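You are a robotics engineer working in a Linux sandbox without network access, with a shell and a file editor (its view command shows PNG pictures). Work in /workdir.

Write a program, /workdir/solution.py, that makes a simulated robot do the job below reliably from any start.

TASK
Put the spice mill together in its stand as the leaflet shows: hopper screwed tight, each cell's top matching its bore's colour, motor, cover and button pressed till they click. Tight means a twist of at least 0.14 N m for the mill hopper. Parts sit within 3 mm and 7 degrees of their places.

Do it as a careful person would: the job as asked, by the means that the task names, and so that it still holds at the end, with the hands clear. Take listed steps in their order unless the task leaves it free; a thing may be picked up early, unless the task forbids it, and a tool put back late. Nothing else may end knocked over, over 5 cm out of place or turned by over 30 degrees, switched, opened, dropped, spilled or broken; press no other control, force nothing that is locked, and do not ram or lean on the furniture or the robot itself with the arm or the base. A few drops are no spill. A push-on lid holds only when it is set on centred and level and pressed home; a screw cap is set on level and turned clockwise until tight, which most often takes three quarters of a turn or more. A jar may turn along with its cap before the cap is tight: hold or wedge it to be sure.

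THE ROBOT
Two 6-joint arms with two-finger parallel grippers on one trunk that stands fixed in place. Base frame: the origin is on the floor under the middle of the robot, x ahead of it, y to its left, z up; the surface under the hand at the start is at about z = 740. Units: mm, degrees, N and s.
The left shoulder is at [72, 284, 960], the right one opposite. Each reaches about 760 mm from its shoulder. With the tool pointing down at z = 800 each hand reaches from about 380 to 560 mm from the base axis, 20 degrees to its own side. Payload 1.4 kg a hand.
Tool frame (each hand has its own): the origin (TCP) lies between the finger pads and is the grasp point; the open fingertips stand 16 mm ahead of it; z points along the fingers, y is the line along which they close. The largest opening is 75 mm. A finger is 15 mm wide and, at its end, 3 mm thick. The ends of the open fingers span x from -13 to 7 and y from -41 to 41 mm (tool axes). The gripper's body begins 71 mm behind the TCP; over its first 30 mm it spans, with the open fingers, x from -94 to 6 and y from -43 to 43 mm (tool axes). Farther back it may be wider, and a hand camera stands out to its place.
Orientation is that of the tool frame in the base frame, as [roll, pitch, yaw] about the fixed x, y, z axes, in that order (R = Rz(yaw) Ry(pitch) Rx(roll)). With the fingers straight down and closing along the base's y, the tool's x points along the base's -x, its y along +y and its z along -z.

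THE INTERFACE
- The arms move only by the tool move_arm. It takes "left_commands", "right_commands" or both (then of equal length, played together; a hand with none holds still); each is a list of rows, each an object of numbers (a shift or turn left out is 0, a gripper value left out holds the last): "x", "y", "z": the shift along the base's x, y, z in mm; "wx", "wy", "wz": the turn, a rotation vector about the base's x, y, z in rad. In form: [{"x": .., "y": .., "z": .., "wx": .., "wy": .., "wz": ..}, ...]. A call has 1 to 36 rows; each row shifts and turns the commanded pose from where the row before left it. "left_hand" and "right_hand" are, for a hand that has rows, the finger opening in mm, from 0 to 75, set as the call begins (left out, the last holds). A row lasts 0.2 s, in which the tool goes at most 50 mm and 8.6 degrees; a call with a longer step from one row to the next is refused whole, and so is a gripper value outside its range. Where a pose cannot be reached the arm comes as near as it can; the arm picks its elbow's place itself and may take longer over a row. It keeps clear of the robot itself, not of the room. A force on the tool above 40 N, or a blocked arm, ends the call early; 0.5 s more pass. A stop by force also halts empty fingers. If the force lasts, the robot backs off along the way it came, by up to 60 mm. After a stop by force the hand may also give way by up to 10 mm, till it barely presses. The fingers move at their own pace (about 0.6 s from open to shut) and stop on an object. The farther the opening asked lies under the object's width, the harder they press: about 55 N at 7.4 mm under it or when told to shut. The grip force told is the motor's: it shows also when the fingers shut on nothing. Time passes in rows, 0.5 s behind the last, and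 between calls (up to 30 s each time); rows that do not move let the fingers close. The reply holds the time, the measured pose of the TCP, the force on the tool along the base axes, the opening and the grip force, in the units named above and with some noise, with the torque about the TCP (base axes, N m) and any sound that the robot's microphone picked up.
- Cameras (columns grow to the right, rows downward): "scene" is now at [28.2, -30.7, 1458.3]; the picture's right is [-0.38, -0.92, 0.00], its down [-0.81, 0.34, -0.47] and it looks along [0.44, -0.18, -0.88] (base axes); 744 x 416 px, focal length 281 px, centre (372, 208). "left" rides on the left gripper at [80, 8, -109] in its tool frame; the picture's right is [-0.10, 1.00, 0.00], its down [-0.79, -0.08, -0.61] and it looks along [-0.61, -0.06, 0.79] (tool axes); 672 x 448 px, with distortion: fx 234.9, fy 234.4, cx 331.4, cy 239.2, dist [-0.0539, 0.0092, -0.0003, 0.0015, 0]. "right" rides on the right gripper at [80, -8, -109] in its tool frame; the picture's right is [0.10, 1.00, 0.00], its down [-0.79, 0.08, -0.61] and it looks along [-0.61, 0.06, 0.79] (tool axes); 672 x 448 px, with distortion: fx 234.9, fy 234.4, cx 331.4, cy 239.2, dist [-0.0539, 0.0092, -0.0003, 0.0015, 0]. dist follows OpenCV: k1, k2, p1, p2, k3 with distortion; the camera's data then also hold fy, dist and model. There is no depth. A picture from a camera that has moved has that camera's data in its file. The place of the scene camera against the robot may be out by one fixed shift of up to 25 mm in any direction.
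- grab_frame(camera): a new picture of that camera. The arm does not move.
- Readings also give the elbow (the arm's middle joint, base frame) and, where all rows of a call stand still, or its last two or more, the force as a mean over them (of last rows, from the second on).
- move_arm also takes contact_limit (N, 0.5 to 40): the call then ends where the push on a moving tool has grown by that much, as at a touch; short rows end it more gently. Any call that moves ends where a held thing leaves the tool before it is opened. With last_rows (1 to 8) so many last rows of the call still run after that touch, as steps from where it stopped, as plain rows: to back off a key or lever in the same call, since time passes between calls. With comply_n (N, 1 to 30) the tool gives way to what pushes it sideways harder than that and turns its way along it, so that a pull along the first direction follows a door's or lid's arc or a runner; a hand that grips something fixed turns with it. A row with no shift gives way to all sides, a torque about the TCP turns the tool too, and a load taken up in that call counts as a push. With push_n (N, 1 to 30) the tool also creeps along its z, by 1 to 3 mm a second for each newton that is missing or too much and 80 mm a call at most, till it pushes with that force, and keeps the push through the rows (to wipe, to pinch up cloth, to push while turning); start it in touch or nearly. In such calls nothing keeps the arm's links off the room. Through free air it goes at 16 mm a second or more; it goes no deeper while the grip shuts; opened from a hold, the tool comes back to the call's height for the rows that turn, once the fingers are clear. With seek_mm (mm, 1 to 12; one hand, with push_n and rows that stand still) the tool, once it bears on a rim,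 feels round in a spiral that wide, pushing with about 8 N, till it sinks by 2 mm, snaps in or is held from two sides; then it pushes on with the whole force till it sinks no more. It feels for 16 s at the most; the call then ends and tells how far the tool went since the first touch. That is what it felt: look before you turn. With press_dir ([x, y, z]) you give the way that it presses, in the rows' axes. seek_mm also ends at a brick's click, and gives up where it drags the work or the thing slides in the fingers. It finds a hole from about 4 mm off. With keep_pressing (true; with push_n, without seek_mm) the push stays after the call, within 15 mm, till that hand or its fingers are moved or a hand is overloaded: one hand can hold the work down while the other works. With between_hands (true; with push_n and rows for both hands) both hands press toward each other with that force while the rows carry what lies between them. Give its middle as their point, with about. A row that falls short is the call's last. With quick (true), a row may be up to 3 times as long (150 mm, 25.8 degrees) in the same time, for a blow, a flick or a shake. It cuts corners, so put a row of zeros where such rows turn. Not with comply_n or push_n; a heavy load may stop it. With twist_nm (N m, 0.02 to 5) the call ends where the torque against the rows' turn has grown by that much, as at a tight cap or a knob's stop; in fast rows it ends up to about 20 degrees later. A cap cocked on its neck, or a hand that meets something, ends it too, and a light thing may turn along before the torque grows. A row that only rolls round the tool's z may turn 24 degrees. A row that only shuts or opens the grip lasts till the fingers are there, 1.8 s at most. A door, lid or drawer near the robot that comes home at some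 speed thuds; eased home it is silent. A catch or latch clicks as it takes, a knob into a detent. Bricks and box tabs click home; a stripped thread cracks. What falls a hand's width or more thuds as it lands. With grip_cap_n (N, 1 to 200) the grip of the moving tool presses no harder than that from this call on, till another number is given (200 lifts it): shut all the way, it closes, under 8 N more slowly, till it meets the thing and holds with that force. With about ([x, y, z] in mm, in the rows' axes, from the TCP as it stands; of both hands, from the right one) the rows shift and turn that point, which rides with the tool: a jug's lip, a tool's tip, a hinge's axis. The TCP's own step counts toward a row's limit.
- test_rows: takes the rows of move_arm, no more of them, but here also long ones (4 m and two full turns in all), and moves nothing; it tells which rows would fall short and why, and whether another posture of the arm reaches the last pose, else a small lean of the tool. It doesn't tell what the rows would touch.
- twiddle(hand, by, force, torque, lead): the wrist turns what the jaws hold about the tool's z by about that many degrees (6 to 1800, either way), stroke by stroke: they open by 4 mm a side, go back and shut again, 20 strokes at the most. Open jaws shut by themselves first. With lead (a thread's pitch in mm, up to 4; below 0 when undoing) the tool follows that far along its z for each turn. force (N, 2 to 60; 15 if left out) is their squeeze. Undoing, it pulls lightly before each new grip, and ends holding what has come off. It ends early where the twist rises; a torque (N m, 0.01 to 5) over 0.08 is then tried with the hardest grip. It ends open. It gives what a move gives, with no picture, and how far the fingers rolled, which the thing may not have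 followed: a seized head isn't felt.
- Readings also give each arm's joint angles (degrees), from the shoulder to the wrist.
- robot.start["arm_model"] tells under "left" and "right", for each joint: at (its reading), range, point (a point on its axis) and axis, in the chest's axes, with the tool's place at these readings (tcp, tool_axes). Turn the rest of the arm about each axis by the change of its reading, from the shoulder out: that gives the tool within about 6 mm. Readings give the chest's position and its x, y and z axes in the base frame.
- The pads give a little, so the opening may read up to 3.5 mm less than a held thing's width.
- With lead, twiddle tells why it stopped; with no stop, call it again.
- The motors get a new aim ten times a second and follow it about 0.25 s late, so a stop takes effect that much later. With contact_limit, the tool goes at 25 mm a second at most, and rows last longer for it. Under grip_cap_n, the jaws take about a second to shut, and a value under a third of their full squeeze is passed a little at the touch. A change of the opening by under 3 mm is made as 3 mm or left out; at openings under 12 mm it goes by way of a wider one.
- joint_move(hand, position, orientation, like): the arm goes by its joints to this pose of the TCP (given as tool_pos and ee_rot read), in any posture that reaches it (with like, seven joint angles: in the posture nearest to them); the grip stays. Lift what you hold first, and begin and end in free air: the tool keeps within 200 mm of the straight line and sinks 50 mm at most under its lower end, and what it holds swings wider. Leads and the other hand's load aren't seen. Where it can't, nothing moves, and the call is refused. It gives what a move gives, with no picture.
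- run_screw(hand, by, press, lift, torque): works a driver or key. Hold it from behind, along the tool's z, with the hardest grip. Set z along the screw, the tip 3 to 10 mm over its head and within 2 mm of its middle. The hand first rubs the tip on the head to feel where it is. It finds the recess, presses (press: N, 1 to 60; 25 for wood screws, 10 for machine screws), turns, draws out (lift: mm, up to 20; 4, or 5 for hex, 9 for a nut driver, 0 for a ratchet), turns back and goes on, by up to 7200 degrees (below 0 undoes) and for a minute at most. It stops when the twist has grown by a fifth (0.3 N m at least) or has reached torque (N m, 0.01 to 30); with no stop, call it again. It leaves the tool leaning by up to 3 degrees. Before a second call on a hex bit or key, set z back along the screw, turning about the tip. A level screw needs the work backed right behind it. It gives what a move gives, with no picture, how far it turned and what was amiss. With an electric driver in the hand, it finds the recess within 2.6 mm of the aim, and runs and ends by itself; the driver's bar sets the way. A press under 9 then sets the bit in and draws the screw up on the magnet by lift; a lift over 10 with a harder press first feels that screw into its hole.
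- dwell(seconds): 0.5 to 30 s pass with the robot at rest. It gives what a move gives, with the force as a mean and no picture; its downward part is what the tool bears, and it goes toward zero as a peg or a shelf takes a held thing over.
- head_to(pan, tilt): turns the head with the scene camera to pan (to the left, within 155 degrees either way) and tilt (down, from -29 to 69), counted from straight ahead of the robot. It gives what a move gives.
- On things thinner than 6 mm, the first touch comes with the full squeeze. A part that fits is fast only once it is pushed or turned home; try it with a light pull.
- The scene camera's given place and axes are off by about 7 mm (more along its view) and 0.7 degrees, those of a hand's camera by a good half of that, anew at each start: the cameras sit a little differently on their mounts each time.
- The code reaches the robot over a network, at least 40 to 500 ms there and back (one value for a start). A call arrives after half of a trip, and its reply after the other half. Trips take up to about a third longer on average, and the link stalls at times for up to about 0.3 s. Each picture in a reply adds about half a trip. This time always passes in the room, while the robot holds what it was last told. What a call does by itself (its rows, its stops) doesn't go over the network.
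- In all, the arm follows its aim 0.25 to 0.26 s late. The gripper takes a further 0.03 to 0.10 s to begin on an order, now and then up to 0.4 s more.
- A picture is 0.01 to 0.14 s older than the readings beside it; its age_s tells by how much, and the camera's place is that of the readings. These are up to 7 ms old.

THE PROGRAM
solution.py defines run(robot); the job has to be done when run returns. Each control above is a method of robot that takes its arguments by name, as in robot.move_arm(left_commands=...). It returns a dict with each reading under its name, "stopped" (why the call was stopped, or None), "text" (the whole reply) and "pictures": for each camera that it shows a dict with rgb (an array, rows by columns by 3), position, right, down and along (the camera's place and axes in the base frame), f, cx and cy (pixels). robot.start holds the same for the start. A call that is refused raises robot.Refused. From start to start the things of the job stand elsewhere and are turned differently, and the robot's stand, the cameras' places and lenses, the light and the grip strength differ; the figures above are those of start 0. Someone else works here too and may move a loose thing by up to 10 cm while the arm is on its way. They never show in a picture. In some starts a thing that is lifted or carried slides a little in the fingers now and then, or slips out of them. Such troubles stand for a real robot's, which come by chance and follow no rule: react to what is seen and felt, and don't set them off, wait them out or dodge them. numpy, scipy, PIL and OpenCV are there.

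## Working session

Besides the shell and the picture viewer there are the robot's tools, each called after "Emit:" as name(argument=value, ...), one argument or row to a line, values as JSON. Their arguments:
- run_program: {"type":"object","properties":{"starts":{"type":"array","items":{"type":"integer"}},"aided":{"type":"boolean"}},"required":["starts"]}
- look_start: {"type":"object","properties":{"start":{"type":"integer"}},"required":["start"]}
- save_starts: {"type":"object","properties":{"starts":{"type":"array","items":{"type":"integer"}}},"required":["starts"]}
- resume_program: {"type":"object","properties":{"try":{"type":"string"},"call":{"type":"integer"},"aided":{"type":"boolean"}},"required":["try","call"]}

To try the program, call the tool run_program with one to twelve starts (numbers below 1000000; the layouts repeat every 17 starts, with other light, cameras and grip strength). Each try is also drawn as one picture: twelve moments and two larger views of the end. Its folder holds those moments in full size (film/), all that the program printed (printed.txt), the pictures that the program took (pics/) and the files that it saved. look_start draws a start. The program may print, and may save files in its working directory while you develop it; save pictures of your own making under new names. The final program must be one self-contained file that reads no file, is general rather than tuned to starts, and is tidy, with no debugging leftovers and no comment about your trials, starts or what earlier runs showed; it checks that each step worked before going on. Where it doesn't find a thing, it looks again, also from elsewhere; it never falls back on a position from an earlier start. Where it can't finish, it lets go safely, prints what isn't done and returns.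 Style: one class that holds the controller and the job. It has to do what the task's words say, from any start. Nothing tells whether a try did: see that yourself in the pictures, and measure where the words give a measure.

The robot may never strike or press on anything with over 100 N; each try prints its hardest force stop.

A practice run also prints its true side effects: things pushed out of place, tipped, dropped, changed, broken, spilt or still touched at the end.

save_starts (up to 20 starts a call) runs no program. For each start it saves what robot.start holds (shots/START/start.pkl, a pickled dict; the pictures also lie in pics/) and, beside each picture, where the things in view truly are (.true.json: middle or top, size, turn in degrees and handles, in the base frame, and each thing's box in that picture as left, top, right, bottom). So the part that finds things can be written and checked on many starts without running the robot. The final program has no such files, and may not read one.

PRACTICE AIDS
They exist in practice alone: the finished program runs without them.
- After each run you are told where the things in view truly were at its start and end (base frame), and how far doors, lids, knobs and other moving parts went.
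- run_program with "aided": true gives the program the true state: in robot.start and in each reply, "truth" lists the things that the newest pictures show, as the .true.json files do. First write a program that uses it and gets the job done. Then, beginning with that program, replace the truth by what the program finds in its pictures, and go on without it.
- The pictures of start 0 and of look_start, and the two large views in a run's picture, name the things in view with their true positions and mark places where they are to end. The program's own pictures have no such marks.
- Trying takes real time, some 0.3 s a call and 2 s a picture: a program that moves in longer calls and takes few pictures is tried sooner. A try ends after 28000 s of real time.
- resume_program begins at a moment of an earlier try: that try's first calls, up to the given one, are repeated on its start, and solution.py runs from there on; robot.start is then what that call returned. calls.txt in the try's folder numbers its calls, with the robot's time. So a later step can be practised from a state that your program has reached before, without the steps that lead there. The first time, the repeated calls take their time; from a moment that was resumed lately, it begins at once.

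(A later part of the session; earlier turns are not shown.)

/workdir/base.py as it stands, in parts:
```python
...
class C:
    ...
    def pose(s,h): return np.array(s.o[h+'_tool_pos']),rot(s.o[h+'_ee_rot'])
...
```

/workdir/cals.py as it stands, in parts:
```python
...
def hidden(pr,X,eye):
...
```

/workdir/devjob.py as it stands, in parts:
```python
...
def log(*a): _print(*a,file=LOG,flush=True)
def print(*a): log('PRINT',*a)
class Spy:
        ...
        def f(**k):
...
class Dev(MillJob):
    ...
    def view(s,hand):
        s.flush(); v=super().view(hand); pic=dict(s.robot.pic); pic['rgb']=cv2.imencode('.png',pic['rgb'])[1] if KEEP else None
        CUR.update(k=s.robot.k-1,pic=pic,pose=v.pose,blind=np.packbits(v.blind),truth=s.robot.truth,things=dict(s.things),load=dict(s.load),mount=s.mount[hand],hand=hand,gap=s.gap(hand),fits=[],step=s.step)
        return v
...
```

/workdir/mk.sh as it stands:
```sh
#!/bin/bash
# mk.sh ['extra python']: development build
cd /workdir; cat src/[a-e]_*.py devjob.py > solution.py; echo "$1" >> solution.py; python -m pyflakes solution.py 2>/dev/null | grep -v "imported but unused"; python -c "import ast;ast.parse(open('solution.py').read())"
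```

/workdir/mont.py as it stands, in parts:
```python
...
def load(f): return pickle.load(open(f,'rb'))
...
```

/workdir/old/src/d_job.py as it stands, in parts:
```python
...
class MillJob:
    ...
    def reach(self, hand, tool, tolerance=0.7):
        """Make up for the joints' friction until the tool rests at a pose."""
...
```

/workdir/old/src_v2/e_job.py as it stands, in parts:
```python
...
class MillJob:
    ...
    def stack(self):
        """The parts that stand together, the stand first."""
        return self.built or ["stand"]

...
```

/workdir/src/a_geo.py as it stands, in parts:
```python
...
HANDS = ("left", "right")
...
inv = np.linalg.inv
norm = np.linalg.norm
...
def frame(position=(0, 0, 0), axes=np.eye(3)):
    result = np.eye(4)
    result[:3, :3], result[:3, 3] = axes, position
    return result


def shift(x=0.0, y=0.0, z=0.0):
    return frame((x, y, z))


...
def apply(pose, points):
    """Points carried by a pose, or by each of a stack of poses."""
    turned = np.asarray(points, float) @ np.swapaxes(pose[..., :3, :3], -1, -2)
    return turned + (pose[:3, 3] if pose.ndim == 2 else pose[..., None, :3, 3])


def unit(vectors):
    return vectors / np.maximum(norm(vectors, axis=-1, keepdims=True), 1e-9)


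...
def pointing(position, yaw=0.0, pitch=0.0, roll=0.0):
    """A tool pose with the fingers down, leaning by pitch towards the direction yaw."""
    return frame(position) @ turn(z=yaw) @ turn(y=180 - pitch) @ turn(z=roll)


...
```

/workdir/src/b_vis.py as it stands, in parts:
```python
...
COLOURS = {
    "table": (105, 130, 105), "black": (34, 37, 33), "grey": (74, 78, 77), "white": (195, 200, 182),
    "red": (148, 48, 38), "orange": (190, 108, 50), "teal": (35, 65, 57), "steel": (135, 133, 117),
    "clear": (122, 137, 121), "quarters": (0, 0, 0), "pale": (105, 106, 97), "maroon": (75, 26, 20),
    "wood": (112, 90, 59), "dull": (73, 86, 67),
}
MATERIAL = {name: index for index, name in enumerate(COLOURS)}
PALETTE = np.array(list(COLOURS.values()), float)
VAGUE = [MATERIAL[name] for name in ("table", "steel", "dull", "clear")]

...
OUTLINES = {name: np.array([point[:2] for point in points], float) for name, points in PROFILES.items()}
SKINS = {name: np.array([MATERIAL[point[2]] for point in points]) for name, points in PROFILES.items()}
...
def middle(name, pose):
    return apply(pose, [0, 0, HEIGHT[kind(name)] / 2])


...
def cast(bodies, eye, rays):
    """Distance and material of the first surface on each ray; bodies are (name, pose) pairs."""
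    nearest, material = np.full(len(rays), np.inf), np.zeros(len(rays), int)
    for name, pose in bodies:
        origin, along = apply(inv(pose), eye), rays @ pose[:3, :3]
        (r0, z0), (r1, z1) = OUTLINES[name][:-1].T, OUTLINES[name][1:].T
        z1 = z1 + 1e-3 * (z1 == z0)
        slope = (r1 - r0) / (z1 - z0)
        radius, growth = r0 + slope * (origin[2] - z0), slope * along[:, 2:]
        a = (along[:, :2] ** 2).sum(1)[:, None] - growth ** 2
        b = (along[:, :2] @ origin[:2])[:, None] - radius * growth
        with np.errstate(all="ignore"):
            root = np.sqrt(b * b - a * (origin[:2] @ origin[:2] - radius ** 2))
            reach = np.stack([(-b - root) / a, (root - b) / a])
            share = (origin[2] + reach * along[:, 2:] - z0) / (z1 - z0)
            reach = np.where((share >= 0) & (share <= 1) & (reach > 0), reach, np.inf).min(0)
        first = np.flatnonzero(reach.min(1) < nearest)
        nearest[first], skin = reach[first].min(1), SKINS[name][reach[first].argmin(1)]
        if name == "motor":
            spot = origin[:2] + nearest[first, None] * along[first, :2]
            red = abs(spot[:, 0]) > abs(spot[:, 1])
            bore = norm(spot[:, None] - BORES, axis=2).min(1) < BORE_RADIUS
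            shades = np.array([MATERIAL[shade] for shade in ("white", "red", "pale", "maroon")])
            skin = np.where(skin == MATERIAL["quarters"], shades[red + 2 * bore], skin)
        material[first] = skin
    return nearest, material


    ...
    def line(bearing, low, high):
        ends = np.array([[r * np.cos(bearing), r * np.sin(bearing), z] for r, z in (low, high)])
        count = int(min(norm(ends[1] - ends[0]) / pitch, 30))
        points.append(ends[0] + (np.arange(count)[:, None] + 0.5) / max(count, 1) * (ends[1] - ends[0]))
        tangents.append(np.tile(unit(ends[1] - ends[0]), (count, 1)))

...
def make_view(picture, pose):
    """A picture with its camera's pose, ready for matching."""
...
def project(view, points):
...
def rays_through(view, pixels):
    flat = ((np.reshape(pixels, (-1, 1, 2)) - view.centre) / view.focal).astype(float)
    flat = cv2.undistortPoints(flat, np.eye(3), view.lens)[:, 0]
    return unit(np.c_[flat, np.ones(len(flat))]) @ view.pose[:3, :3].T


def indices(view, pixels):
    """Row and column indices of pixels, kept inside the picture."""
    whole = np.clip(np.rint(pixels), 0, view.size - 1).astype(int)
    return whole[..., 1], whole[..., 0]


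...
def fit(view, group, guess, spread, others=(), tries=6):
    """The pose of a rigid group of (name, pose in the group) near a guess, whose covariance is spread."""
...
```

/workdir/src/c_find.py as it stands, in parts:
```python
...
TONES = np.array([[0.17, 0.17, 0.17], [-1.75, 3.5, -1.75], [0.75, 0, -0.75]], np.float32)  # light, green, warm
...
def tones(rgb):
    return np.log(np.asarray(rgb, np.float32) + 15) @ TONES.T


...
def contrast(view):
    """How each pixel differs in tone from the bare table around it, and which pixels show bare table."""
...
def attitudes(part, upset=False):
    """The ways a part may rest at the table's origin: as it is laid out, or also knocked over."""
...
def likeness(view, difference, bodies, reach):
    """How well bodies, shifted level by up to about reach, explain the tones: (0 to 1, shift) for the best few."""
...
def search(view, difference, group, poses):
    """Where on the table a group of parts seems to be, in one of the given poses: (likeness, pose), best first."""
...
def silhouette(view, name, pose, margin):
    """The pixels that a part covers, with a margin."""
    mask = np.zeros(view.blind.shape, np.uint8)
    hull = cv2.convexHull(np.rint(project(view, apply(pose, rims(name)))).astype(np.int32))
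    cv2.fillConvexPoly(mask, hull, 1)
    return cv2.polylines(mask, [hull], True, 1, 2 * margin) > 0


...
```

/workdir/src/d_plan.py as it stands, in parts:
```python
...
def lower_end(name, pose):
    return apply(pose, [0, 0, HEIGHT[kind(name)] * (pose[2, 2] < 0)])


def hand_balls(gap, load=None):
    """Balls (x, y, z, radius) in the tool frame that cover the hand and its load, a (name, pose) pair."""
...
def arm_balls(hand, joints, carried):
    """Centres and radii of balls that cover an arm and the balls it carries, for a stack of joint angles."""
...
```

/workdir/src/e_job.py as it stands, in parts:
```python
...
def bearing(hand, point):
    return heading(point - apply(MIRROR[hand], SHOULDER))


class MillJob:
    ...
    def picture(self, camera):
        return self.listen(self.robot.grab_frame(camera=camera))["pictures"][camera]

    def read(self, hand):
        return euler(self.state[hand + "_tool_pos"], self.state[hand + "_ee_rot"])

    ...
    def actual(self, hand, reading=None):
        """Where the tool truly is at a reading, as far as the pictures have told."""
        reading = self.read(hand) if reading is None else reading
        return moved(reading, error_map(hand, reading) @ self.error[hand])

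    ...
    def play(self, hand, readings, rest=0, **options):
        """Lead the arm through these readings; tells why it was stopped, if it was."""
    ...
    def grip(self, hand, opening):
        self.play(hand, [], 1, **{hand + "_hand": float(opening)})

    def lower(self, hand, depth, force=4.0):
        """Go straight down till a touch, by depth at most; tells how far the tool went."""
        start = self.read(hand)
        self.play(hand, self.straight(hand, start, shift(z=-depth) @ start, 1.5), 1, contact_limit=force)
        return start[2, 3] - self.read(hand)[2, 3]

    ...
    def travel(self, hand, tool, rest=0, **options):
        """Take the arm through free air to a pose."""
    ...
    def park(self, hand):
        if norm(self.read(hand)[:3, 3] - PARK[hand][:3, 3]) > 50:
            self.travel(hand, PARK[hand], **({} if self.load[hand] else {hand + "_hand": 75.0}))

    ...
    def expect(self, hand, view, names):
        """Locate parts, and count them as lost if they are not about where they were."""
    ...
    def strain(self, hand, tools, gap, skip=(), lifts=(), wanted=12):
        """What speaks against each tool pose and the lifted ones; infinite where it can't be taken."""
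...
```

View /workdir/tmp/a.png

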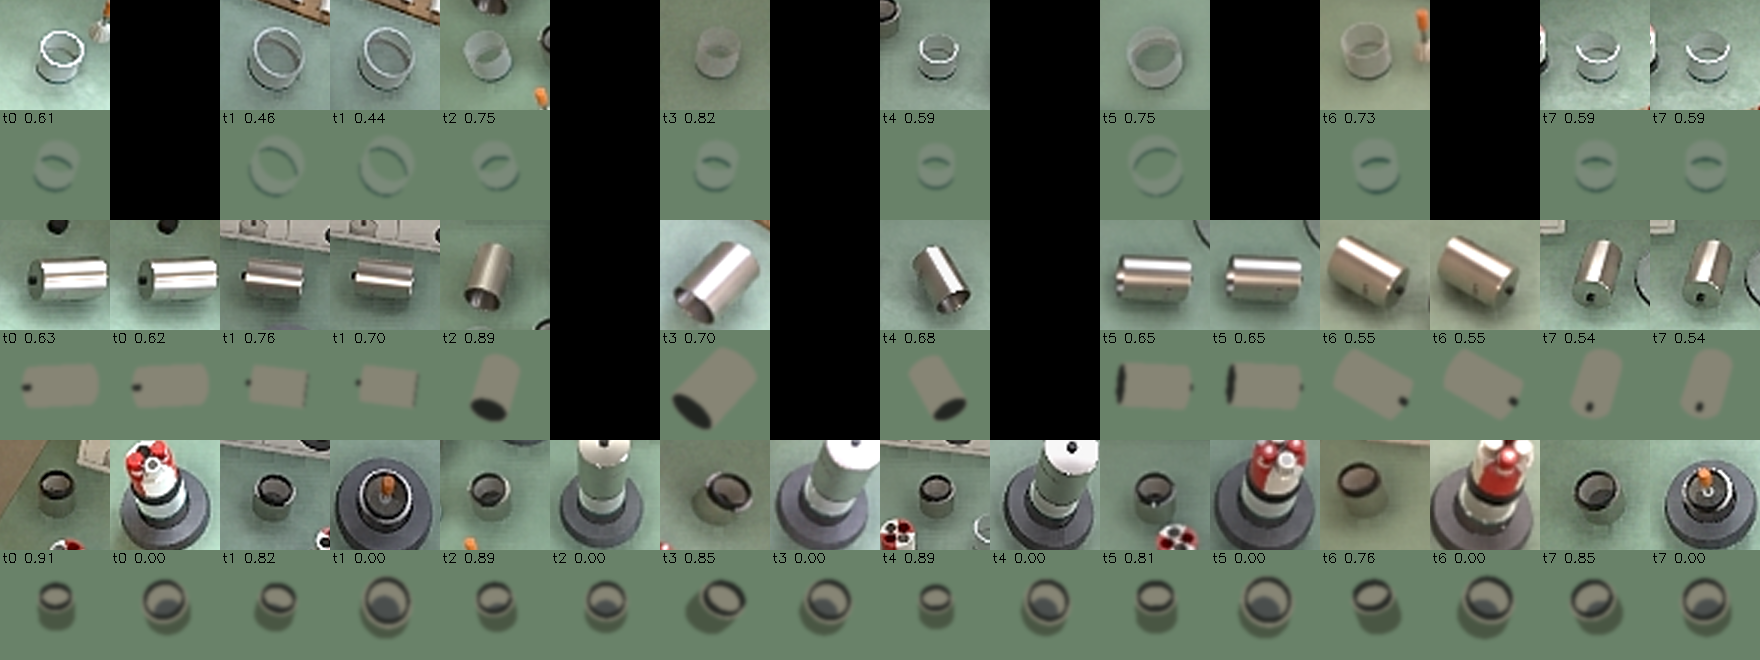

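```bash
cd /workdir && ls runs/035_start3/state_* && cat > tmp/e4.py <<'E'
RESUME='035_start3/'+[f for f in __import__('os').listdir('/workdir/runs/035_start3') if f.startswith('state_cell1')][0]
def go(s):
    for h in HANDS: s.park(h)
    def tr():
        s.picture(hand); log('TRUE',[(t['centre'],t['tilt']) for t in s.robot.truth if t['name'] in('battery cell','motor unit') and t['centre'][2]>800])
    def poses(hand):
        spot=lower_end('cell0',s.things['cell0'])+[0,0,50]
        return np.array([pointing(spot,bearing(hand,spot),pitch)@shift(z=-16) for pitch in range(2,23,4)])
    costs={h:s.strain(h,poses(h),0,s.built,[shift(z=25)@poses(h)])+np.arange(6)**2/3 for h in HANDS}
    hand=min(HANDS,key=lambda h:costs[h].min()); c=costs[hand].argmin()
    s.travel(hand,shift(z=25)@poses(hand)[c],3); s.expect(hand,s.view(hand),s.built); tr()
    s.line(hand,shift(z=14)@poses(hand)[c],rest=2,**{hand+'_hand':0.0}); s.line(hand,shift(z=5)@poses(hand)[c],rest=1); s.lower(hand,12); tr()
    for push in (6,12,18,24,30):
        s.play(hand,[],6,push_n=push,press_dir=[0,0,-1]); tr()
    s.play(hand,[],3,push_n=1,press_dir=[0,0,-1]); s.line(hand,shift(z=40)@s.actual(hand),pace=6); s.grip(hand,75); tr()
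Dev.run=go
E
./mk.sh "$(cat tmp/e4.py)"
```

```text
runs/035_start3/state_button_491.pkl
runs/035_start3/state_cell0_218.pkl
runs/035_start3/state_cell1_267.pkl
runs/035_start3/state_cell2_320.pkl
runs/035_start3/state_cell3_367.pkl
runs/035_start3/state_cone_69.pkl
runs/035_start3/state_cover_433.pkl
runs/035_start3/state_foot_29.pkl
runs/035_start3/state_hopper_96.pkl
runs/035_start3/state_motor_165.pkl
runs/035_start3/state_stand_0.pkl
```

Emit:
resume_program(
  try="035_start3",
  call=267,
  aided=true,
)

```text
start 3: the program ran to its end; ended at 525 s after 23 calls; force stops 0; side effects: none; picture: runs/038_start3/film.png
truly, at the start (base frame, mm): mill stand middle [615.0, 106.0, 751.0], turned -17.0 degrees; mill foot middle [597.0, -120.0, 762.0], turned -29.0 degrees; grinding cone middle [331.0, 270.0, 773.0], turned 163.0 degrees; battery cell middle [492.0, 16.0, 755.0], turned -95.0 degrees; battery cell middle [489.0, -18.0, 755.0], turned -95.0 degrees; battery cell middle [486.0, -52.0, 755.0], turned -95.0 degrees; battery cell middle [483.0, -86.0, 755.0], turned -95.0 degrees; mill hopper middle [541.0, 228.0, 760.0], turned 3.0 degrees; motor unit middle [355.0, 185.0, 769.0], turned 57.0 degrees; mill cover middle [354.0, -65.0, 765.0], turned 165.0 degrees; mill button middle [497.0, 110.0, 747.0], turned 0.0 degrees; drive spindle middle [450.0, -383.0, 777.0], turned -90.0 degrees; paddle knob middle [450.0, -450.0, 748.0], turned 180.0 degrees; food pusher middle [450.0, -519.0, 767.0], turned -90.0 degrees; whipping paddle middle [480.0, -285.0, 769.0], turned -75.0 degrees; processor base middle [575.0, -471.0, 807.0], turned -90.0 degrees
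truly, at the end (base frame, mm): mill stand middle [316.0, 69.0, 751.0], turned -29.0 degrees; mill foot middle [316.0, 68.0, 770.0], turned -27.0 degrees; grinding cone middle [316.0, 69.0, 793.0], turned 97.0 degrees; battery cell middle [492.0, 15.0, 755.0], turned -95.0 degrees; battery cell middle [489.0, -19.0, 755.0], turned -95.0 degrees; battery cell middle [486.0, -53.0, 755.0], turned -95.0 degrees; battery cell middle [319.0, 80.0, 870.0], turned -43.0 degrees; mill hopper middle [316.0, 68.0, 804.0], turned 154.0 degrees; motor unit middle [316.0, 68.0, 846.0], turned 28.0 degrees; mill cover middle [354.0, -65.0, 765.0], turned 165.0 degrees; mill button middle [497.0, 110.0, 747.0], turned 0.0 degrees; cell rest middle [488.0, -36.0, 747.0], turned -95.0 degrees; food pusher middle [450.0, -519.0, 767.0], turned -90.0 degrees; paddle knob middle [450.0, -450.0, 748.0], turned 180.0 degrees; drive spindle middle [450.0, -383.0, 777.0], turned -90.0 degrees; whipping paddle middle [480.0, -285.0, 769.0], turned -75.0 degrees
built 6
```

```bash
cd /workdir; d=$(ls -d runs/*_start3* | tail -1); echo $d; sed -E "s/ +/ /g" $d/log.txt | cut -c1-190
```

```text
runs/038_start3
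#268 t496 left=20 left_hand=75.0 [132.1 523.3 1018.8] [-180.0 -1.2 -109.2] F[-0.3 -1.6 -0.3] T[0.03 0.01 0.01] g74.8/0.1
#269 t502 right=25 right_hand=75.0 [134.3 -555.0 1019.6] [178.7 0.9 104.1] F[0.2 1.7 -0.8] T[0.0 0.0 0.03] g74.8/0.0
#270 t507 left=23 [321.8 85.5 937.9] [-179.8 -1.1 137.1] F[-0.85 0.79 -0.56] T[-0.04 -0.01 0.0] g74.8/0.1
#271 grab left pic 0
 locate left ['stand', 'foot', 'cone', 'hopper', 'motor', 'cell0'] m 0.64 moved [-0.1 1.4 0. ] axis [-0.3 0.4 57.3] truth [316. 69. 751.] t0 y-29.0 est-truth [ 5.3 2.4 -0.5] err [ 0.3 -2.7 -
#272 grab left pic 1
TRUE [([319.0, 80.0, 870.0], 0), ([316.0, 68.0, 846.0], 0)]
#273 t508 left=3 left_hand=0.0 [324.4 85.5 925.3] [-179.3 -1.1 137.6] F[-0.04 -0.19 -0.3] T[0.0 0.03 0.0] g0.0/41.4
#274 t509 left=2 [323.3 86.5 916.8] [-179.3 -1.2 137.6] F[-1.4 -0.1 -0.4] T[-0.01 -0.01 -0.01] g0.0/41.7
#275 t511 left=10 contact_limit=4.0 [324.0 86.2 912.0] [-179.3 -1.3 137.7] F[-0.4 0.5 0.0] T[0.05 0.03 0.02] g0.0/42.1 stopped in row 7 (left hand): CONTACT
#276 grab left pic 2
TRUE [([319.0, 80.0, 870.0], 1), ([316.0, 68.0, 846.0], 0)]
#277 t513 left=6 push_n=6 press_dir=[0, 0, -1] [323.8 86.4 911.5] [-179.3 -1.2 137.7] F[0.98 -0.44 6.48] T[0.02 0.01 -0.01] g0.0/41.8
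#278 grab left pic 3
TRUE [([319.0, 80.0, 870.0], 1), ([316.0, 68.0, 846.0], 0)]
#279 t515 left=6 push_n=12 press_dir=[0, 0, -1] [323.6 86.4 911.3] [-179.3 -1.2 137.6] F[1.47 -0.82 11.83] T[-0.02 0.01 -0.02] g0.0/41.7
#280 grab left pic 4
TRUE [([319.0, 80.0, 870.0], 1), ([316.0, 68.0, 846.0], 0)]
#281 t517 left=6 push_n=18 press_dir=[0, 0, -1] [323.4 86.7 910.8] [-179.3 -1.1 137.7] F[1.7 -0.97 17.15] T[0.0 0.03 -0.01] g0.0/42.2
#282 grab left pic 5
TRUE [([319.0, 81.0, 870.0], 1), ([316.0, 68.0, 846.0], 0)]
#283 t519 left=6 push_n=24 press_dir=[0, 0, -1] [322.2 87.7 909.5] [-179.3 -1.3 137.7] F[2.05 -1.36 23.19] T[0.01 0.04 0.0] g0.0/41.3
#284 grab left pic 6
TRUE [([318.0, 81.0, 870.0], 2), ([316.0, 68.0, 846.0], 0)]
#285 t521 left=6 push_n=30 press_dir=[0, 0, -1] [321.3 88.1 906.9] [-179.3 -1.4 137.6] F[2.08 -1.53 28.56] T[-0.04 0.01 0.02] g0.0/41.1
#286 grab left pic 7
TRUE [([318.0, 81.0, 870.0], 2), ([316.0, 68.0, 846.0], 0)]
#287 t522 left=3 push_n=1 press_dir=[0, 0, -1] [324.1 85.9 912.1] [-179.3 -1.1 137.6] F[-0.45 0.16 9.34] T[0.02 0.03 0.0] g0.0/41.7
#288 t524 left=7 [323.8 86.8 947.2] [-179.3 -1.3 137.6] F[-0.4 0.8 -0.7] T[0.0 -0.02 0.0] g0.0/41.7
#289 t525 left=1 left_hand=75.0 [323.9 86.3 949.3] [-179.1 -1.2 137.6] F[-0.27 0.44 -0.03] T[-0.03 0.01 -0.01] g75.1/0.0
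#290 grab left pic 8
TRUE [([319.0, 80.0, 870.0], 0), ([316.0, 68.0, 846.0], 0)]
END real 363 cpu 1
```

```bash
cd /workdir && python - <<'E'
import cv2
a=cv2.imread('runs/035_start3/film.png'); print(a.shape); h=a.shape[0]
cv2.imwrite('tmp/a.png',a[int(h*0.6):])
E
```

```text
(1000, 1280, 3)
```

View /workdir/tmp/a.png

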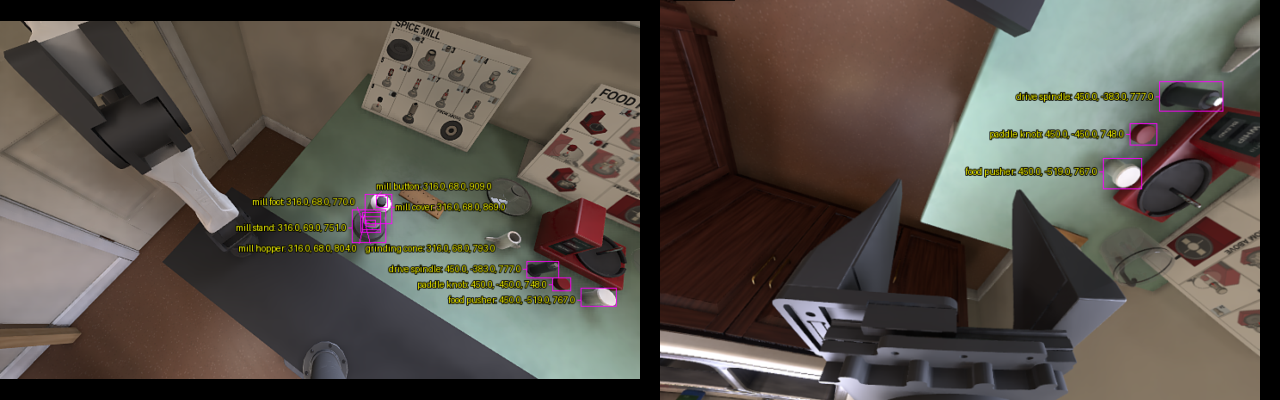

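```bash
cd /workdir && cat > tmp/f5.py <<'E'
exec(open('dev.py').read())
D=load('tmp/sdata2.pkl')
def cast2(name,pose,eye,rays):
    origin, along = apply(inv(pose), eye), rays @ pose[:3, :3]
    (r0, z0), (r1, z1) = OUTLINES[name][:-1].T, OUTLINES[name][1:].T
    z1 = z1 + 1e-3 * (z1 == z0); slope = (r1 - r0) / (z1 - z0)
    radius, growth = r0 + slope * (origin[2] - z0), slope * along[:, 2:]
    a = (along[:, :2] ** 2).sum(1)[:, None] - growth ** 2; b = (along[:, :2] @ origin[:2])[:, None] - radius * growth
    with np.errstate(all="ignore"):
        root = np.sqrt(b * b - a * (origin[:2] @ origin[:2] - radius ** 2)); reach = np.stack([(-b - root) / a, (root - b) / a])
        share = (origin[2] + reach * along[:, 2:] - z0) / (z1 - z0); reach = np.where((share >= 0) & (share <= 1) & (reach > 0), reach, np.inf).min(0)
    hit=np.isfinite(reach.min(1)); seg=reach[hit].argmin(1); spot=origin+reach[hit].min(1)[:,None]*along[hit]
    n=unit(np.c_[unit(spot[:,:2]),-slope[seg]]); bo=along[hit]-2*(along[hit]*n).sum(1)[:,None]*n
    return hit,seg,bo@pose[2,:3],spot,(along[hit]*n).sum(1)
for kn in ('cover','hopper','foot'):
  rows=[]
  for tag,pic,cam,T in D:
    v=make_view(pic,cam); Q=[q for n,q in T if n==kn and q[2,3]<770 and (kn!='foot' or q[2,3]<743)]
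    if not Q: continue
    df,bare=contrast(v); sc=likeness(v,df,[(kn,Q[0])],6)
    if not sc or sc[0][0]<0.43: continue
    P=frame(sc[0][1])@Q[0]; c=project(v,middle(kn,P)).round(); px=np.stack(np.meshgrid(np.arange(-30,31)+c[0],np.arange(-30,31)+c[1]),-1).reshape(-1,2)
    hit,seg,up,spot,nd=cast2(kn,P,v.eye,rays_through(v,px)); at=indices(v,px); col=tones(v.sharp[at]); tb=np.median(col[bare[at]],0)
    rows.append(np.c_[seg,up,spot[:,2],col[hit]-tb])
  R=np.vstack(rows); print(kn,len(rows))
  def rgb(t): return (np.exp(np.linalg.solve(TONES,t+tones(COLOURS['table'])))-15).round()
  for sg in np.unique(R[:,0]):
    bins=np.arange(-1,1.01,.2) if kn=='cover' and sg==3 else np.arange(0,41,8) if kn=='hopper' and sg in(1,3) else [-9,99]
    for lo,hi in zip(bins,bins[1:]):
        k=R[:,2 if kn=='hopper' else 1]; m=(R[:,0]==sg)&(k>=lo)&(k<hi)
        if m.sum()>40: print('  seg',sg,'%.1f'%lo,m.sum(),R[m,3:].mean(0),R[m,3:].std(0),rgb(R[m,3:].mean(0)))
E
python tmp/f5.py
```

```text
cover 42
  seg 1.0 -9.0 1428 [-0.19 -0.38  0.11] [0.2  0.14 0.06] [78. 78. 65.]
  seg 2.0 -9.0 265 [-0.13 -0.23  0.07] [0.16 0.15 0.04] [86. 94. 76.]
  seg 3.0 -1.0 1036 [-0.13 -0.1   0.07] [0.07 0.07 0.03] [83. 94. 74.]
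  seg 3.0 -0.8 954 [-0.11 -0.17  0.08] [0.08 0.1  0.04] [89. 99. 79.]
  seg 3.0 -0.6 1071 [-0.09 -0.22  0.09] [0.09 0.12 0.05] [ 95. 102.  83.]
  seg 3.0 -0.4 1175 [-0.06 -0.26  0.09] [0.12 0.13 0.05] [102. 109.  88.]
  seg 3.0 -0.2 1289 [-0.02 -0.31  0.1 ] [0.16 0.13 0.06] [112. 116.  95.]
  seg 3.0 -0.0 1457 [ 0.01 -0.34  0.11] [0.17 0.12 0.06] [120. 122. 101.]
  seg 3.0 0.2 1675 [ 0.04 -0.38  0.11] [0.18 0.11 0.05] [130. 131. 110.]
  seg 3.0 0.4 2141 [ 0.08 -0.41  0.11] [0.17 0.09 0.05] [143. 143. 121.]
  seg 3.0 0.6 3210 [ 0.14 -0.44  0.1 ] [0.15 0.07 0.05] [160. 159. 138.]
  seg 3.0 0.8 3954 [ 0.18 -0.46  0.06] [0.16 0.06 0.05] [170. 173. 155.]
  seg 4.0 -9.0 1983 [-0.1  -0.12  0.05] [0.15 0.16 0.04] [ 89. 102.  82.]
  seg 5.0 -9.0 161 [-0.25 -0.12  0.05] [0.15 0.09 0.03] [62. 72. 57.]
  seg 6.0 -9.0 51 [-0.38 -0.06  0.03] [0.13 0.12 0.03] [43. 53. 41.]
hopper 36
  seg 0.0 -9.0 1861 [ 0.04 -0.24  0.  ] [0.08 0.08 0.02] [118. 135. 118.]
  seg 1.0 0.0 510 [-0.04 -0.22  0.  ] [0.08 0.1  0.03] [ 99. 114.  99.]
  seg 1.0 8.0 1820 [-0.01 -0.25  0.01] [0.07 0.1  0.03] [106. 121. 105.]
  seg 1.0 16.0 1899 [ 0.   -0.25  0.01] [0.07 0.09 0.03] [110. 124. 108.]
  seg 1.0 24.0 1888 [ 0.02 -0.26  0.  ] [0.08 0.09 0.02] [114. 130. 114.]
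  seg 1.0 32.0 1331 [ 0.06 -0.28  0.  ] [0.09 0.08 0.02] [124. 139. 123.]
  seg 2.0 -9.0 1210 [-0.08 -0.18 -0.  ] [0.08 0.11 0.04] [ 90. 105.  90.]
foot 37
  seg 1.0 -9.0 4704 [-0.17 -0.05  0.05] [0.07 0.08 0.03] [74. 88. 69.]
  seg 2.0 -9.0 1392 [-0.21 -0.26  0.05] [0.22 0.12 0.04] [70. 77. 64.]
  seg 3.0 -9.0 973 [-0.41 -0.35  0.06] [0.18 0.11 0.04] [43. 46. 38.]
  seg 4.0 -9.0 1071 [-0.26 -0.3   0.05] [0.16 0.16 0.04] [61. 67. 56.]
  seg 5.0 -9.0 906 [-0.37 -0.24  0.07] [0.12 0.13 0.04] [47. 52. 42.]
  seg 6.0 -9.0 3174 [-0.18 -0.45  0.09] [0.11 0.05 0.03] [79. 79. 68.]
  seg 7.0 -9.0 480 [-0.42 -0.45  0.09] [0.07 0.05 0.03] [43. 43. 36.]
```

```bash
cd /workdir && cp -r src old/src_v3 && python - <<'E'
import re
p='src/b_vis.py'; s=open(p).read()
s=s.replace('''"wood": (112, 90, 59), "dull": (73, 86, 67),''','''"wood": (112, 90, 59), "dull": (76, 89, 70), "shine": (180, 182, 165),''')
s=s.replace('''("table", "steel", "dull", "clear")]''','''("table", "steel", "dull", "shine", "clear")]''')
s=s.replace('''        nearest[first], skin = reach[first].min(1), SKINS[name][reach[first].argmin(1)]
        if name == "motor":
            spot = origin[:2] + nearest[first, None] * along[first, :2]
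''','''        nearest[first], piece, along = reach[first].min(1), reach[first].argmin(1), along[first]
        skin, spot = SKINS[name][piece], origin[:2] + nearest[first, None] * along[:, :2]
        if name == "cover":
            normal = unit(np.c_[unit(spot), -slope[piece]])
            mirrored = (along - 2 * (along * normal).sum(1)[:, None] * normal) @ pose[2, :3]
            shades = np.array([MATERIAL[shade] for shade in ("dull", "steel", "shine")])
            skin = np.where(skin == MATERIAL["steel"], shades[np.digitize(mirrored, [-0.2, 0.65])], skin)
        if name == "motor":
''')
open(p,'w').write(s)
E
cat > tmp/h1.py <<'E'
exec(open('dev.py').read())
from multiprocessing import Pool
D=load('tmp/sdata2.pkl'); kn=sys.argv[1]
V=[]
for tag,pic,cam,T in D:
    v=make_view(pic,cam); df,bare=contrast(v)
    for n,q in T:
        if n!=kn: df[silhouette(v,n,q,1)]=0
    V.append((tag,v,df,[q for n,q in T if n==kn and q[:3,3][2]<770 and (kn!='foot' or q[2,3]<743)]))
def one(i):
    tag,v,df,Q=V[i]
    if not Q: return None
    H=search(v,df,[(kn,np.eye(4))],attitudes(kn)); t=[s for s,P in H if norm(middle(kn,P)-middle(kn,Q[0]))<18]; f=[s for s,P in H if norm(middle(kn,P)-middle(kn,Q[0]))>=40]
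    return max(t+[0]),max(f+[0])
def ev(label):
    with Pool(2) as p: R=p.map(one,range(len(V)))
    I=[i for i,r in enumerate(R) if r]; A=np.array([R[i] for i in I])*100; m=A[:,0]-A[:,1]; o=np.argsort(m)[:7]
    print(label,'true %.0f false %.0f'%tuple(np.median(A,0)),' '.join(f'{V[I[i]][0]}:{A[i,0]:.0f}/{A[i,1]:.0f}' for i in o),flush=True)
def setc(n,c): COLOURS[n]=c; PALETTE[MATERIAL[n]]=c
def skin(n,i,m): SKINS[n][i]=MATERIAL[m]
exec(sys.argv[2])
E
export OMP_NUM_THREADS=1; python tmp/h1.py hopper "
ev('base')
setc('teal',(55,72,64)); ev('teal2')
setc('teal',(65,78,70)); ev('teal3')
skin('hopper',0,'shine'); ev('rim')
setc('clear',(112,127,112)); ev('clear2')
"; python tmp/h1.py cover "
ev('mirror')
skin('cover',1,'grey'); ev('grey')
"
```

```text
base true 63 false 45 s12:0/49 s29:0/47 s3:0/45 s25:0/45 s26:0/45 s8:0/44 s9:0/44
teal2 true 67 false 48 s12:0/51 s3:0/50 s8:0/49 s25:0/49 s29:0/48 s9:0/48 s26:0/47
teal3 true 68 false 50 s3:0/53 s8:0/51 s12:0/51 s25:0/50 s9:0/50 s29:0/49 s26:0/47
rim true 67 false 51 s3:0/56 s8:0/56 s12:0/52 s9:0/52 s29:0/51 s15:0/49 s25:0/48
clear2 true 72 false 51 s3:0/54 s8:0/53 s12:0/51 s9:0/51 s29:0/50 s25:0/49 s15:0/47
mirror true 79 false 66 s16:0/69 s1:0/66 s27:0/59 s9:0/56 s26:0/52 s30:47/66 s13:51/58
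grey true 79 false 66 s16:0/69 s1:0/66 s27:0/57 s9:0/56 s26:0/52 s30:46/66 s13:51/57
```

```bash
cd /workdir && python - <<'E'
s=open('tmp/h1.py').read()
s=s.replace("def one(i):","""def hidden(tag,v,q):
    if tag[0]!='s' or not tag[1].isdigit(): return False
    st=load(f'shots/{tag[1:]}/start.pkl'); m=silhouette(v,kn,q,2)
    for h in HANDS:
        C,R=arm_balls(h,np.delete(st[h+'_joint angles'],2)[None],hand_balls(75)); u=project(v,C[0]); r=(R+12)*v.focal[0]/np.maximum((C[0]-v.eye)@v.pose[:3,2],20)
        yy,xx=np.nonzero(m)
        if (np.hypot(xx[:,None]-u[:,0],yy[:,None]-u[:,1])<r).any(1).mean()>0.15: return True
    return False
V=[x for x in V if x[3] and not hidden(x[0],x[1],x[3][0])]; print(len(V))
def one(i):""")
open('tmp/h1.py','w').write(s)
E
export OMP_NUM_THREADS=1; python tmp/h1.py hopper "
ev('base')
setc('teal',(55,72,64)); ev('teal2')
setc('clear',(112,127,112)); ev('clear2')
skin('hopper',0,'shine'); ev('rim')
setc('clear',(108,120,108)); ev('clear3')
setc('teal',(40,55,50)); ev('teal4')
"; python tmp/h1.py cover "
ev('mirror')
";  python tmp/h1.py foot "
ev('base')
"
```

```text
33
base true 69 false 44 start1:44/49 s1:45/49 s1:46/47 start1:47/47 start7:57/47 start7:57/47 start4:58/43
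teal2 true 69 false 48 start1:44/51 s1:45/51 s1:46/49 start1:47/50 start7:54/51 start7:54/51 start4:56/48
clear2 true 71 false 47 start1:47/51 s1:49/50 s1:47/47 start1:50/50 start7:57/50 start7:58/51 start4:59/46
rim true 74 false 50 start1:45/52 s1:45/52 start1:47/51 s1:47/50 start7:56/51 start7:57/51 s31:61/53
clear3 true 76 false 52 start1:41/52 s1:41/52 start1:42/51 s1:43/50 start7:49/54 start7:50/55 s31:54/55
teal4 true 76 false 53 start1:41/52 s1:41/51 start1:43/51 s1:43/49 start7:49/55 start7:51/56 s31:54/56
40
mirror true 81 false 67 start6:70/70 start6:71/70 s15:62/58 s22:75/68 start5:79/72 start5:79/71 s5:78/69
33
base true 85 false 66 start6:0/67 s12:70/73 s15:81/70 start2:88/75 s31:82/68 s17:88/73 s19:85/69
```

```bash
cd /workdir && export OMP_NUM_THREADS=1; python tmp/h1.py hopper "
setc('teal',(55,72,64)); setc('clear',(114,129,114)); out=[]
for tag,v,df,Q in V:
    if tag not in ('start1','start7','start4','start3','s31','start0'): continue
    sc=likeness(v,df,[(kn,Q[0])],8); P=frame(sc[0][1])@Q[0]
    low,mat=render(v,[(kn,P)],6); pat=tamed(tones(cv2.GaussianBlur(PALETTE[mat].astype(np.float32),(0,0),1.6)[::2,::2])-tones(COLOURS['table'])); h,w=pat.shape[:2]
    real=df[low[1]:low[1]+h,low[0]:low[0]+w]
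    t=lambda a: cv2.resize(np.clip(128+a*150,0,255).astype(np.uint8),(150,150),interpolation=cv2.INTER_NEAREST)
    out.append(np.hstack([t(a[...,c]) for c in (0,1,3) for a in (real,pat)])); cv2.putText(out[-1],tag+' %.2f'%sc[0][0],(2,14),0,.5,255)
out=out[:8]; cv2.imwrite('tmp/a.png',np.hstack([np.vstack(out[:4]),np.vstack(out[4:])]))
"
```

```text
33
```

View /workdir/tmp/a.png

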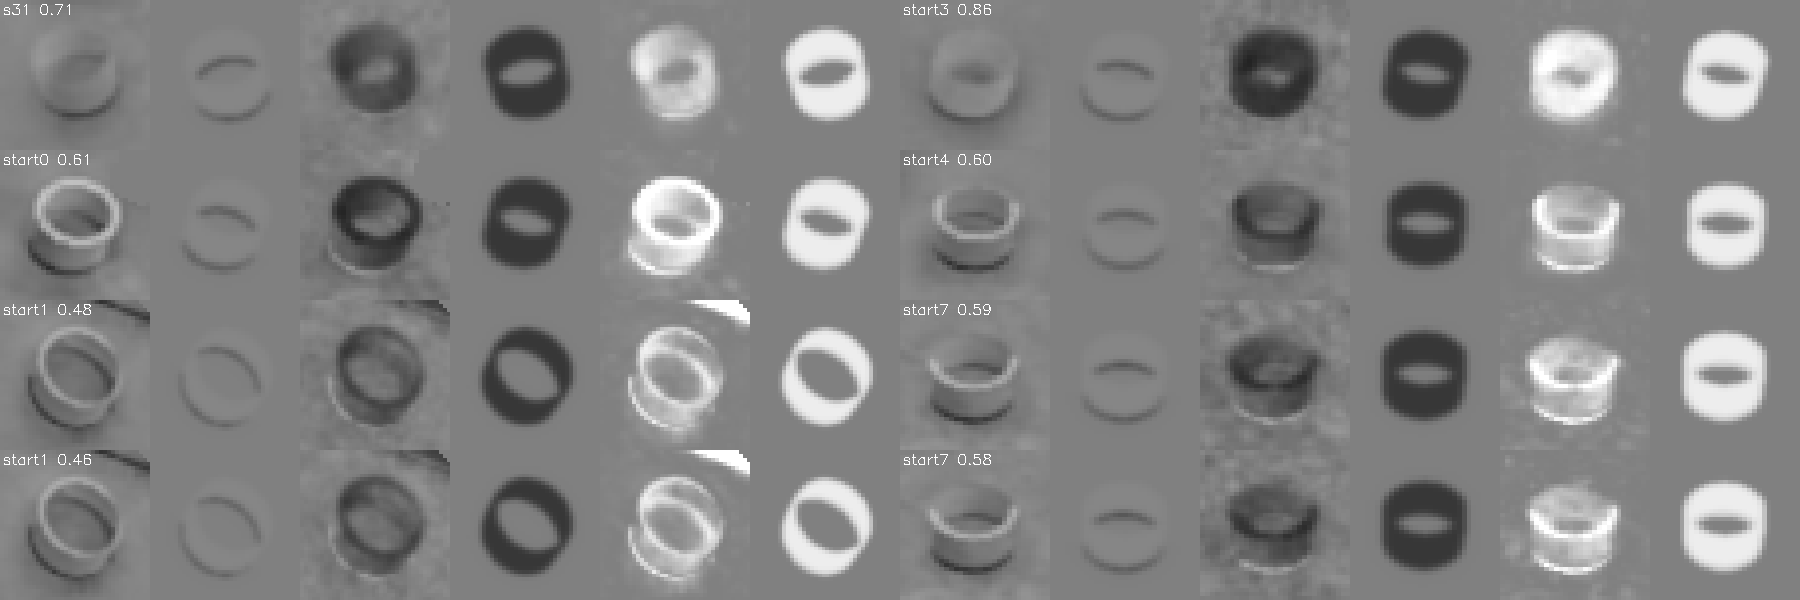

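```bash
cd /workdir && cat >> tmp/h2.py <<'E'
def one(i):
    tag,v,df,Q=V[i]; out=[]
    for s,P in search(v,df,[(kn,np.eye(4))],attitudes(kn))[:6]:
        P2,m,_=fit(v,[(kn,np.eye(4))],P,np.diag([3,3,0.3,0.3,0.3,5])**2,tries=1)
        d=norm(middle(kn,P)-middle(kn,Q[0]))
        if d<18 or d>40: out.append((d<18,s,m,*middle(kn,P)[:2]))
    return np.array(out)
def ev(label):
    with Pool(2) as p: R=p.map(one,range(len(V)))
    for w in (0,0.3,0.5,1):
        A=np.array([[max([(1-w)*r[1]+w*r[2] for r in X if r[0]==t]+[0]) for t in (1,0)] for X in R])*100; o=np.argsort(A[:,0]-A[:,1])[:6]
        print(label,w,'true %.0f false %.0f'%tuple(np.median(A,0)),' '.join(f'{V[i][0]}:{A[i,0]:.0f}/{A[i,1]:.0f}' for i in o),flush=True)
    print(' false at',[tuple(X[X[:,0]==0][0,3:].round().astype(int).tolist()) for X in R if (X[:,0]==0).any()][::3])
E
export OMP_NUM_THREADS=1; python tmp/h1.py hopper "
exec(open('tmp/h2.py').read())
ev('base');setc('teal',(55,72,64)); setc('clear',(114,129,114)); ev('c2')
"; for k in cover foot button cone; do python tmp/h1.py $k "
exec(open('tmp/h2.py').read())
ev(kn)"; done
```

```text
33
base 0 true 69 false 44 start1:44/49 s1:45/49 s1:46/47 start1:47/47 start7:57/47 start7:57/47
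base 0.3 true 67 false 45 start1:53/48 s1:53/47 s1:54/47 start1:55/46 start7:61/50 start7:61/49
base 0.5 true 65 false 46 s31:59/50 start1:59/47 s1:59/47 start7:64/51 start7:64/51 s1:59/46
base 1 true 65 false 47 s31:48/52 start3:47/45 start2:59/56 s11:56/53 s16:54/47 s18:51/43
 false at [(482, -388), (449, -579), (449, -530), (457, -638), (659, -683), (541, -338), (486, -390), (459, -594), (485, -303), (446, -548)]
c2 0 true 72 false 47 start1:46/50 s1:46/48 s1:48/49 start1:49/49 start7:56/51 start7:57/51
c2 0.3 true 68 false 47 start1:54/48 s1:54/47 start7:61/52 start7:60/52 s1:56/47 start1:56/47
c2 0.5 true 67 false 47 s31:60/51 start7:64/53 start7:64/53 start1:60/47 s1:60/46 start1:61/47
c2 1 true 65 false 47 s31:48/51 start3:47/45 s11:56/53 start2:61/56 s16:55/47 s19:61/52
 false at [(482, -388), (449, -579), (449, -530), (488, -395), (486, -339), (541, -338), (485, -392), (622, -747), (485, -303), (658, -665)]
40
cover 0 true 81 false 67 start6:70/70 start6:71/70 s15:62/58 s22:75/68 start5:79/72 start5:79/71
cover 0.3 true 78 false 57 s15:61/52 start6:68/58 start6:70/59 s22:74/57 s33:70/54 start5:75/58
cover 0.5 true 75 false 50 s15:60/51 s33:64/50 start6:67/51 start6:69/52 s10:69/50 s11:73/52
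cover 1 true 68 false 36 s33:50/43 s15:58/50 s29:63/48 s32:58/42 s10:55/34 s15:53/31
 false at [(465, -371), (230, -615), (464, -275), (469, -323), (431, -608), (410, -52), (473, -278), (587, -284), (470, -375), (217, -625), (471, -331), (592, -241), (596, -247), (468, -375)]
33
foot 0 true 85 false 66 start6:0/67 s12:70/73 s15:81/70 start2:88/75 s31:82/68 s17:88/73
foot 0.3 true 82 false 55 start6:0/55 s12:70/59 s15:75/57 start2:84/62 s15:77/55 s19:82/60
foot 0.5 true 80 false 53 start6:0/54 s12:69/50 s16:74/53 s28:75/53 s15:71/49 s11:77/55
foot 1 true 75 false 51 start6:0/54 s11:65/53 s16:68/55 s15:62/49 s21:71/57 s15:61/46
 false at [(444, -493), (443, -491), (481, -293), (351, 196), (430, -527), (434, -479), (485, -473), (435, -533), (430, -530), (430, -487), (480, -481)]
43
button 0 true 93 false 47 s5:94/70 s16:75/49 s31:93/66 s8:94/62 s3:92/60 s30:92/58
button 0.3 true 92 false 50 s16:78/50 s5:91/59 s8:93/58 start7:89/53 s3:90/54 s13:92/56
button 0.5 true 92 false 52 start7:90/62 s16:79/51 start7:90/59 s15:88/56 s2:94/60 s22:88/54
button 1 true 91 false 60 start7:92/82 start7:91/80 s2:92/76 s20:89/69 s15:86/66 s15:85/63
 false at [(442, -474), (390, 49), (417, -576), (611, 124), (446, -468), (443, -559), (374, 346), (438, 95), (445, 138), (230, -273), (597, 169), (172, -409), (446, -380), (276, 246), (450, -475)]
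30
cone 0 true 86 false 38 s10:35/42 s10:40/35 s27:43/32 s32:77/40 s22:79/39 s20:87/46
cone 0.3 true 82 false 37 s10:40/36 s10:47/36 s27:48/32 s32:74/40 s22:74/37 s20:84/46
cone 0.5 true 79 false 38 s10:44/40 s10:52/38 s27:52/33 s32:72/41 s22:71/36 s20:82/47
cone 1 true 73 false 41 s10:53/50 start3:74/55 s32:68/47 s10:65/42 start7:69/44 s27:61/36
 false at [(599, -790), (470, 2), (353, -26), (479, 110), (665, -737), (528, -40), (431, -101), (433, -42), (411, -32)]
```

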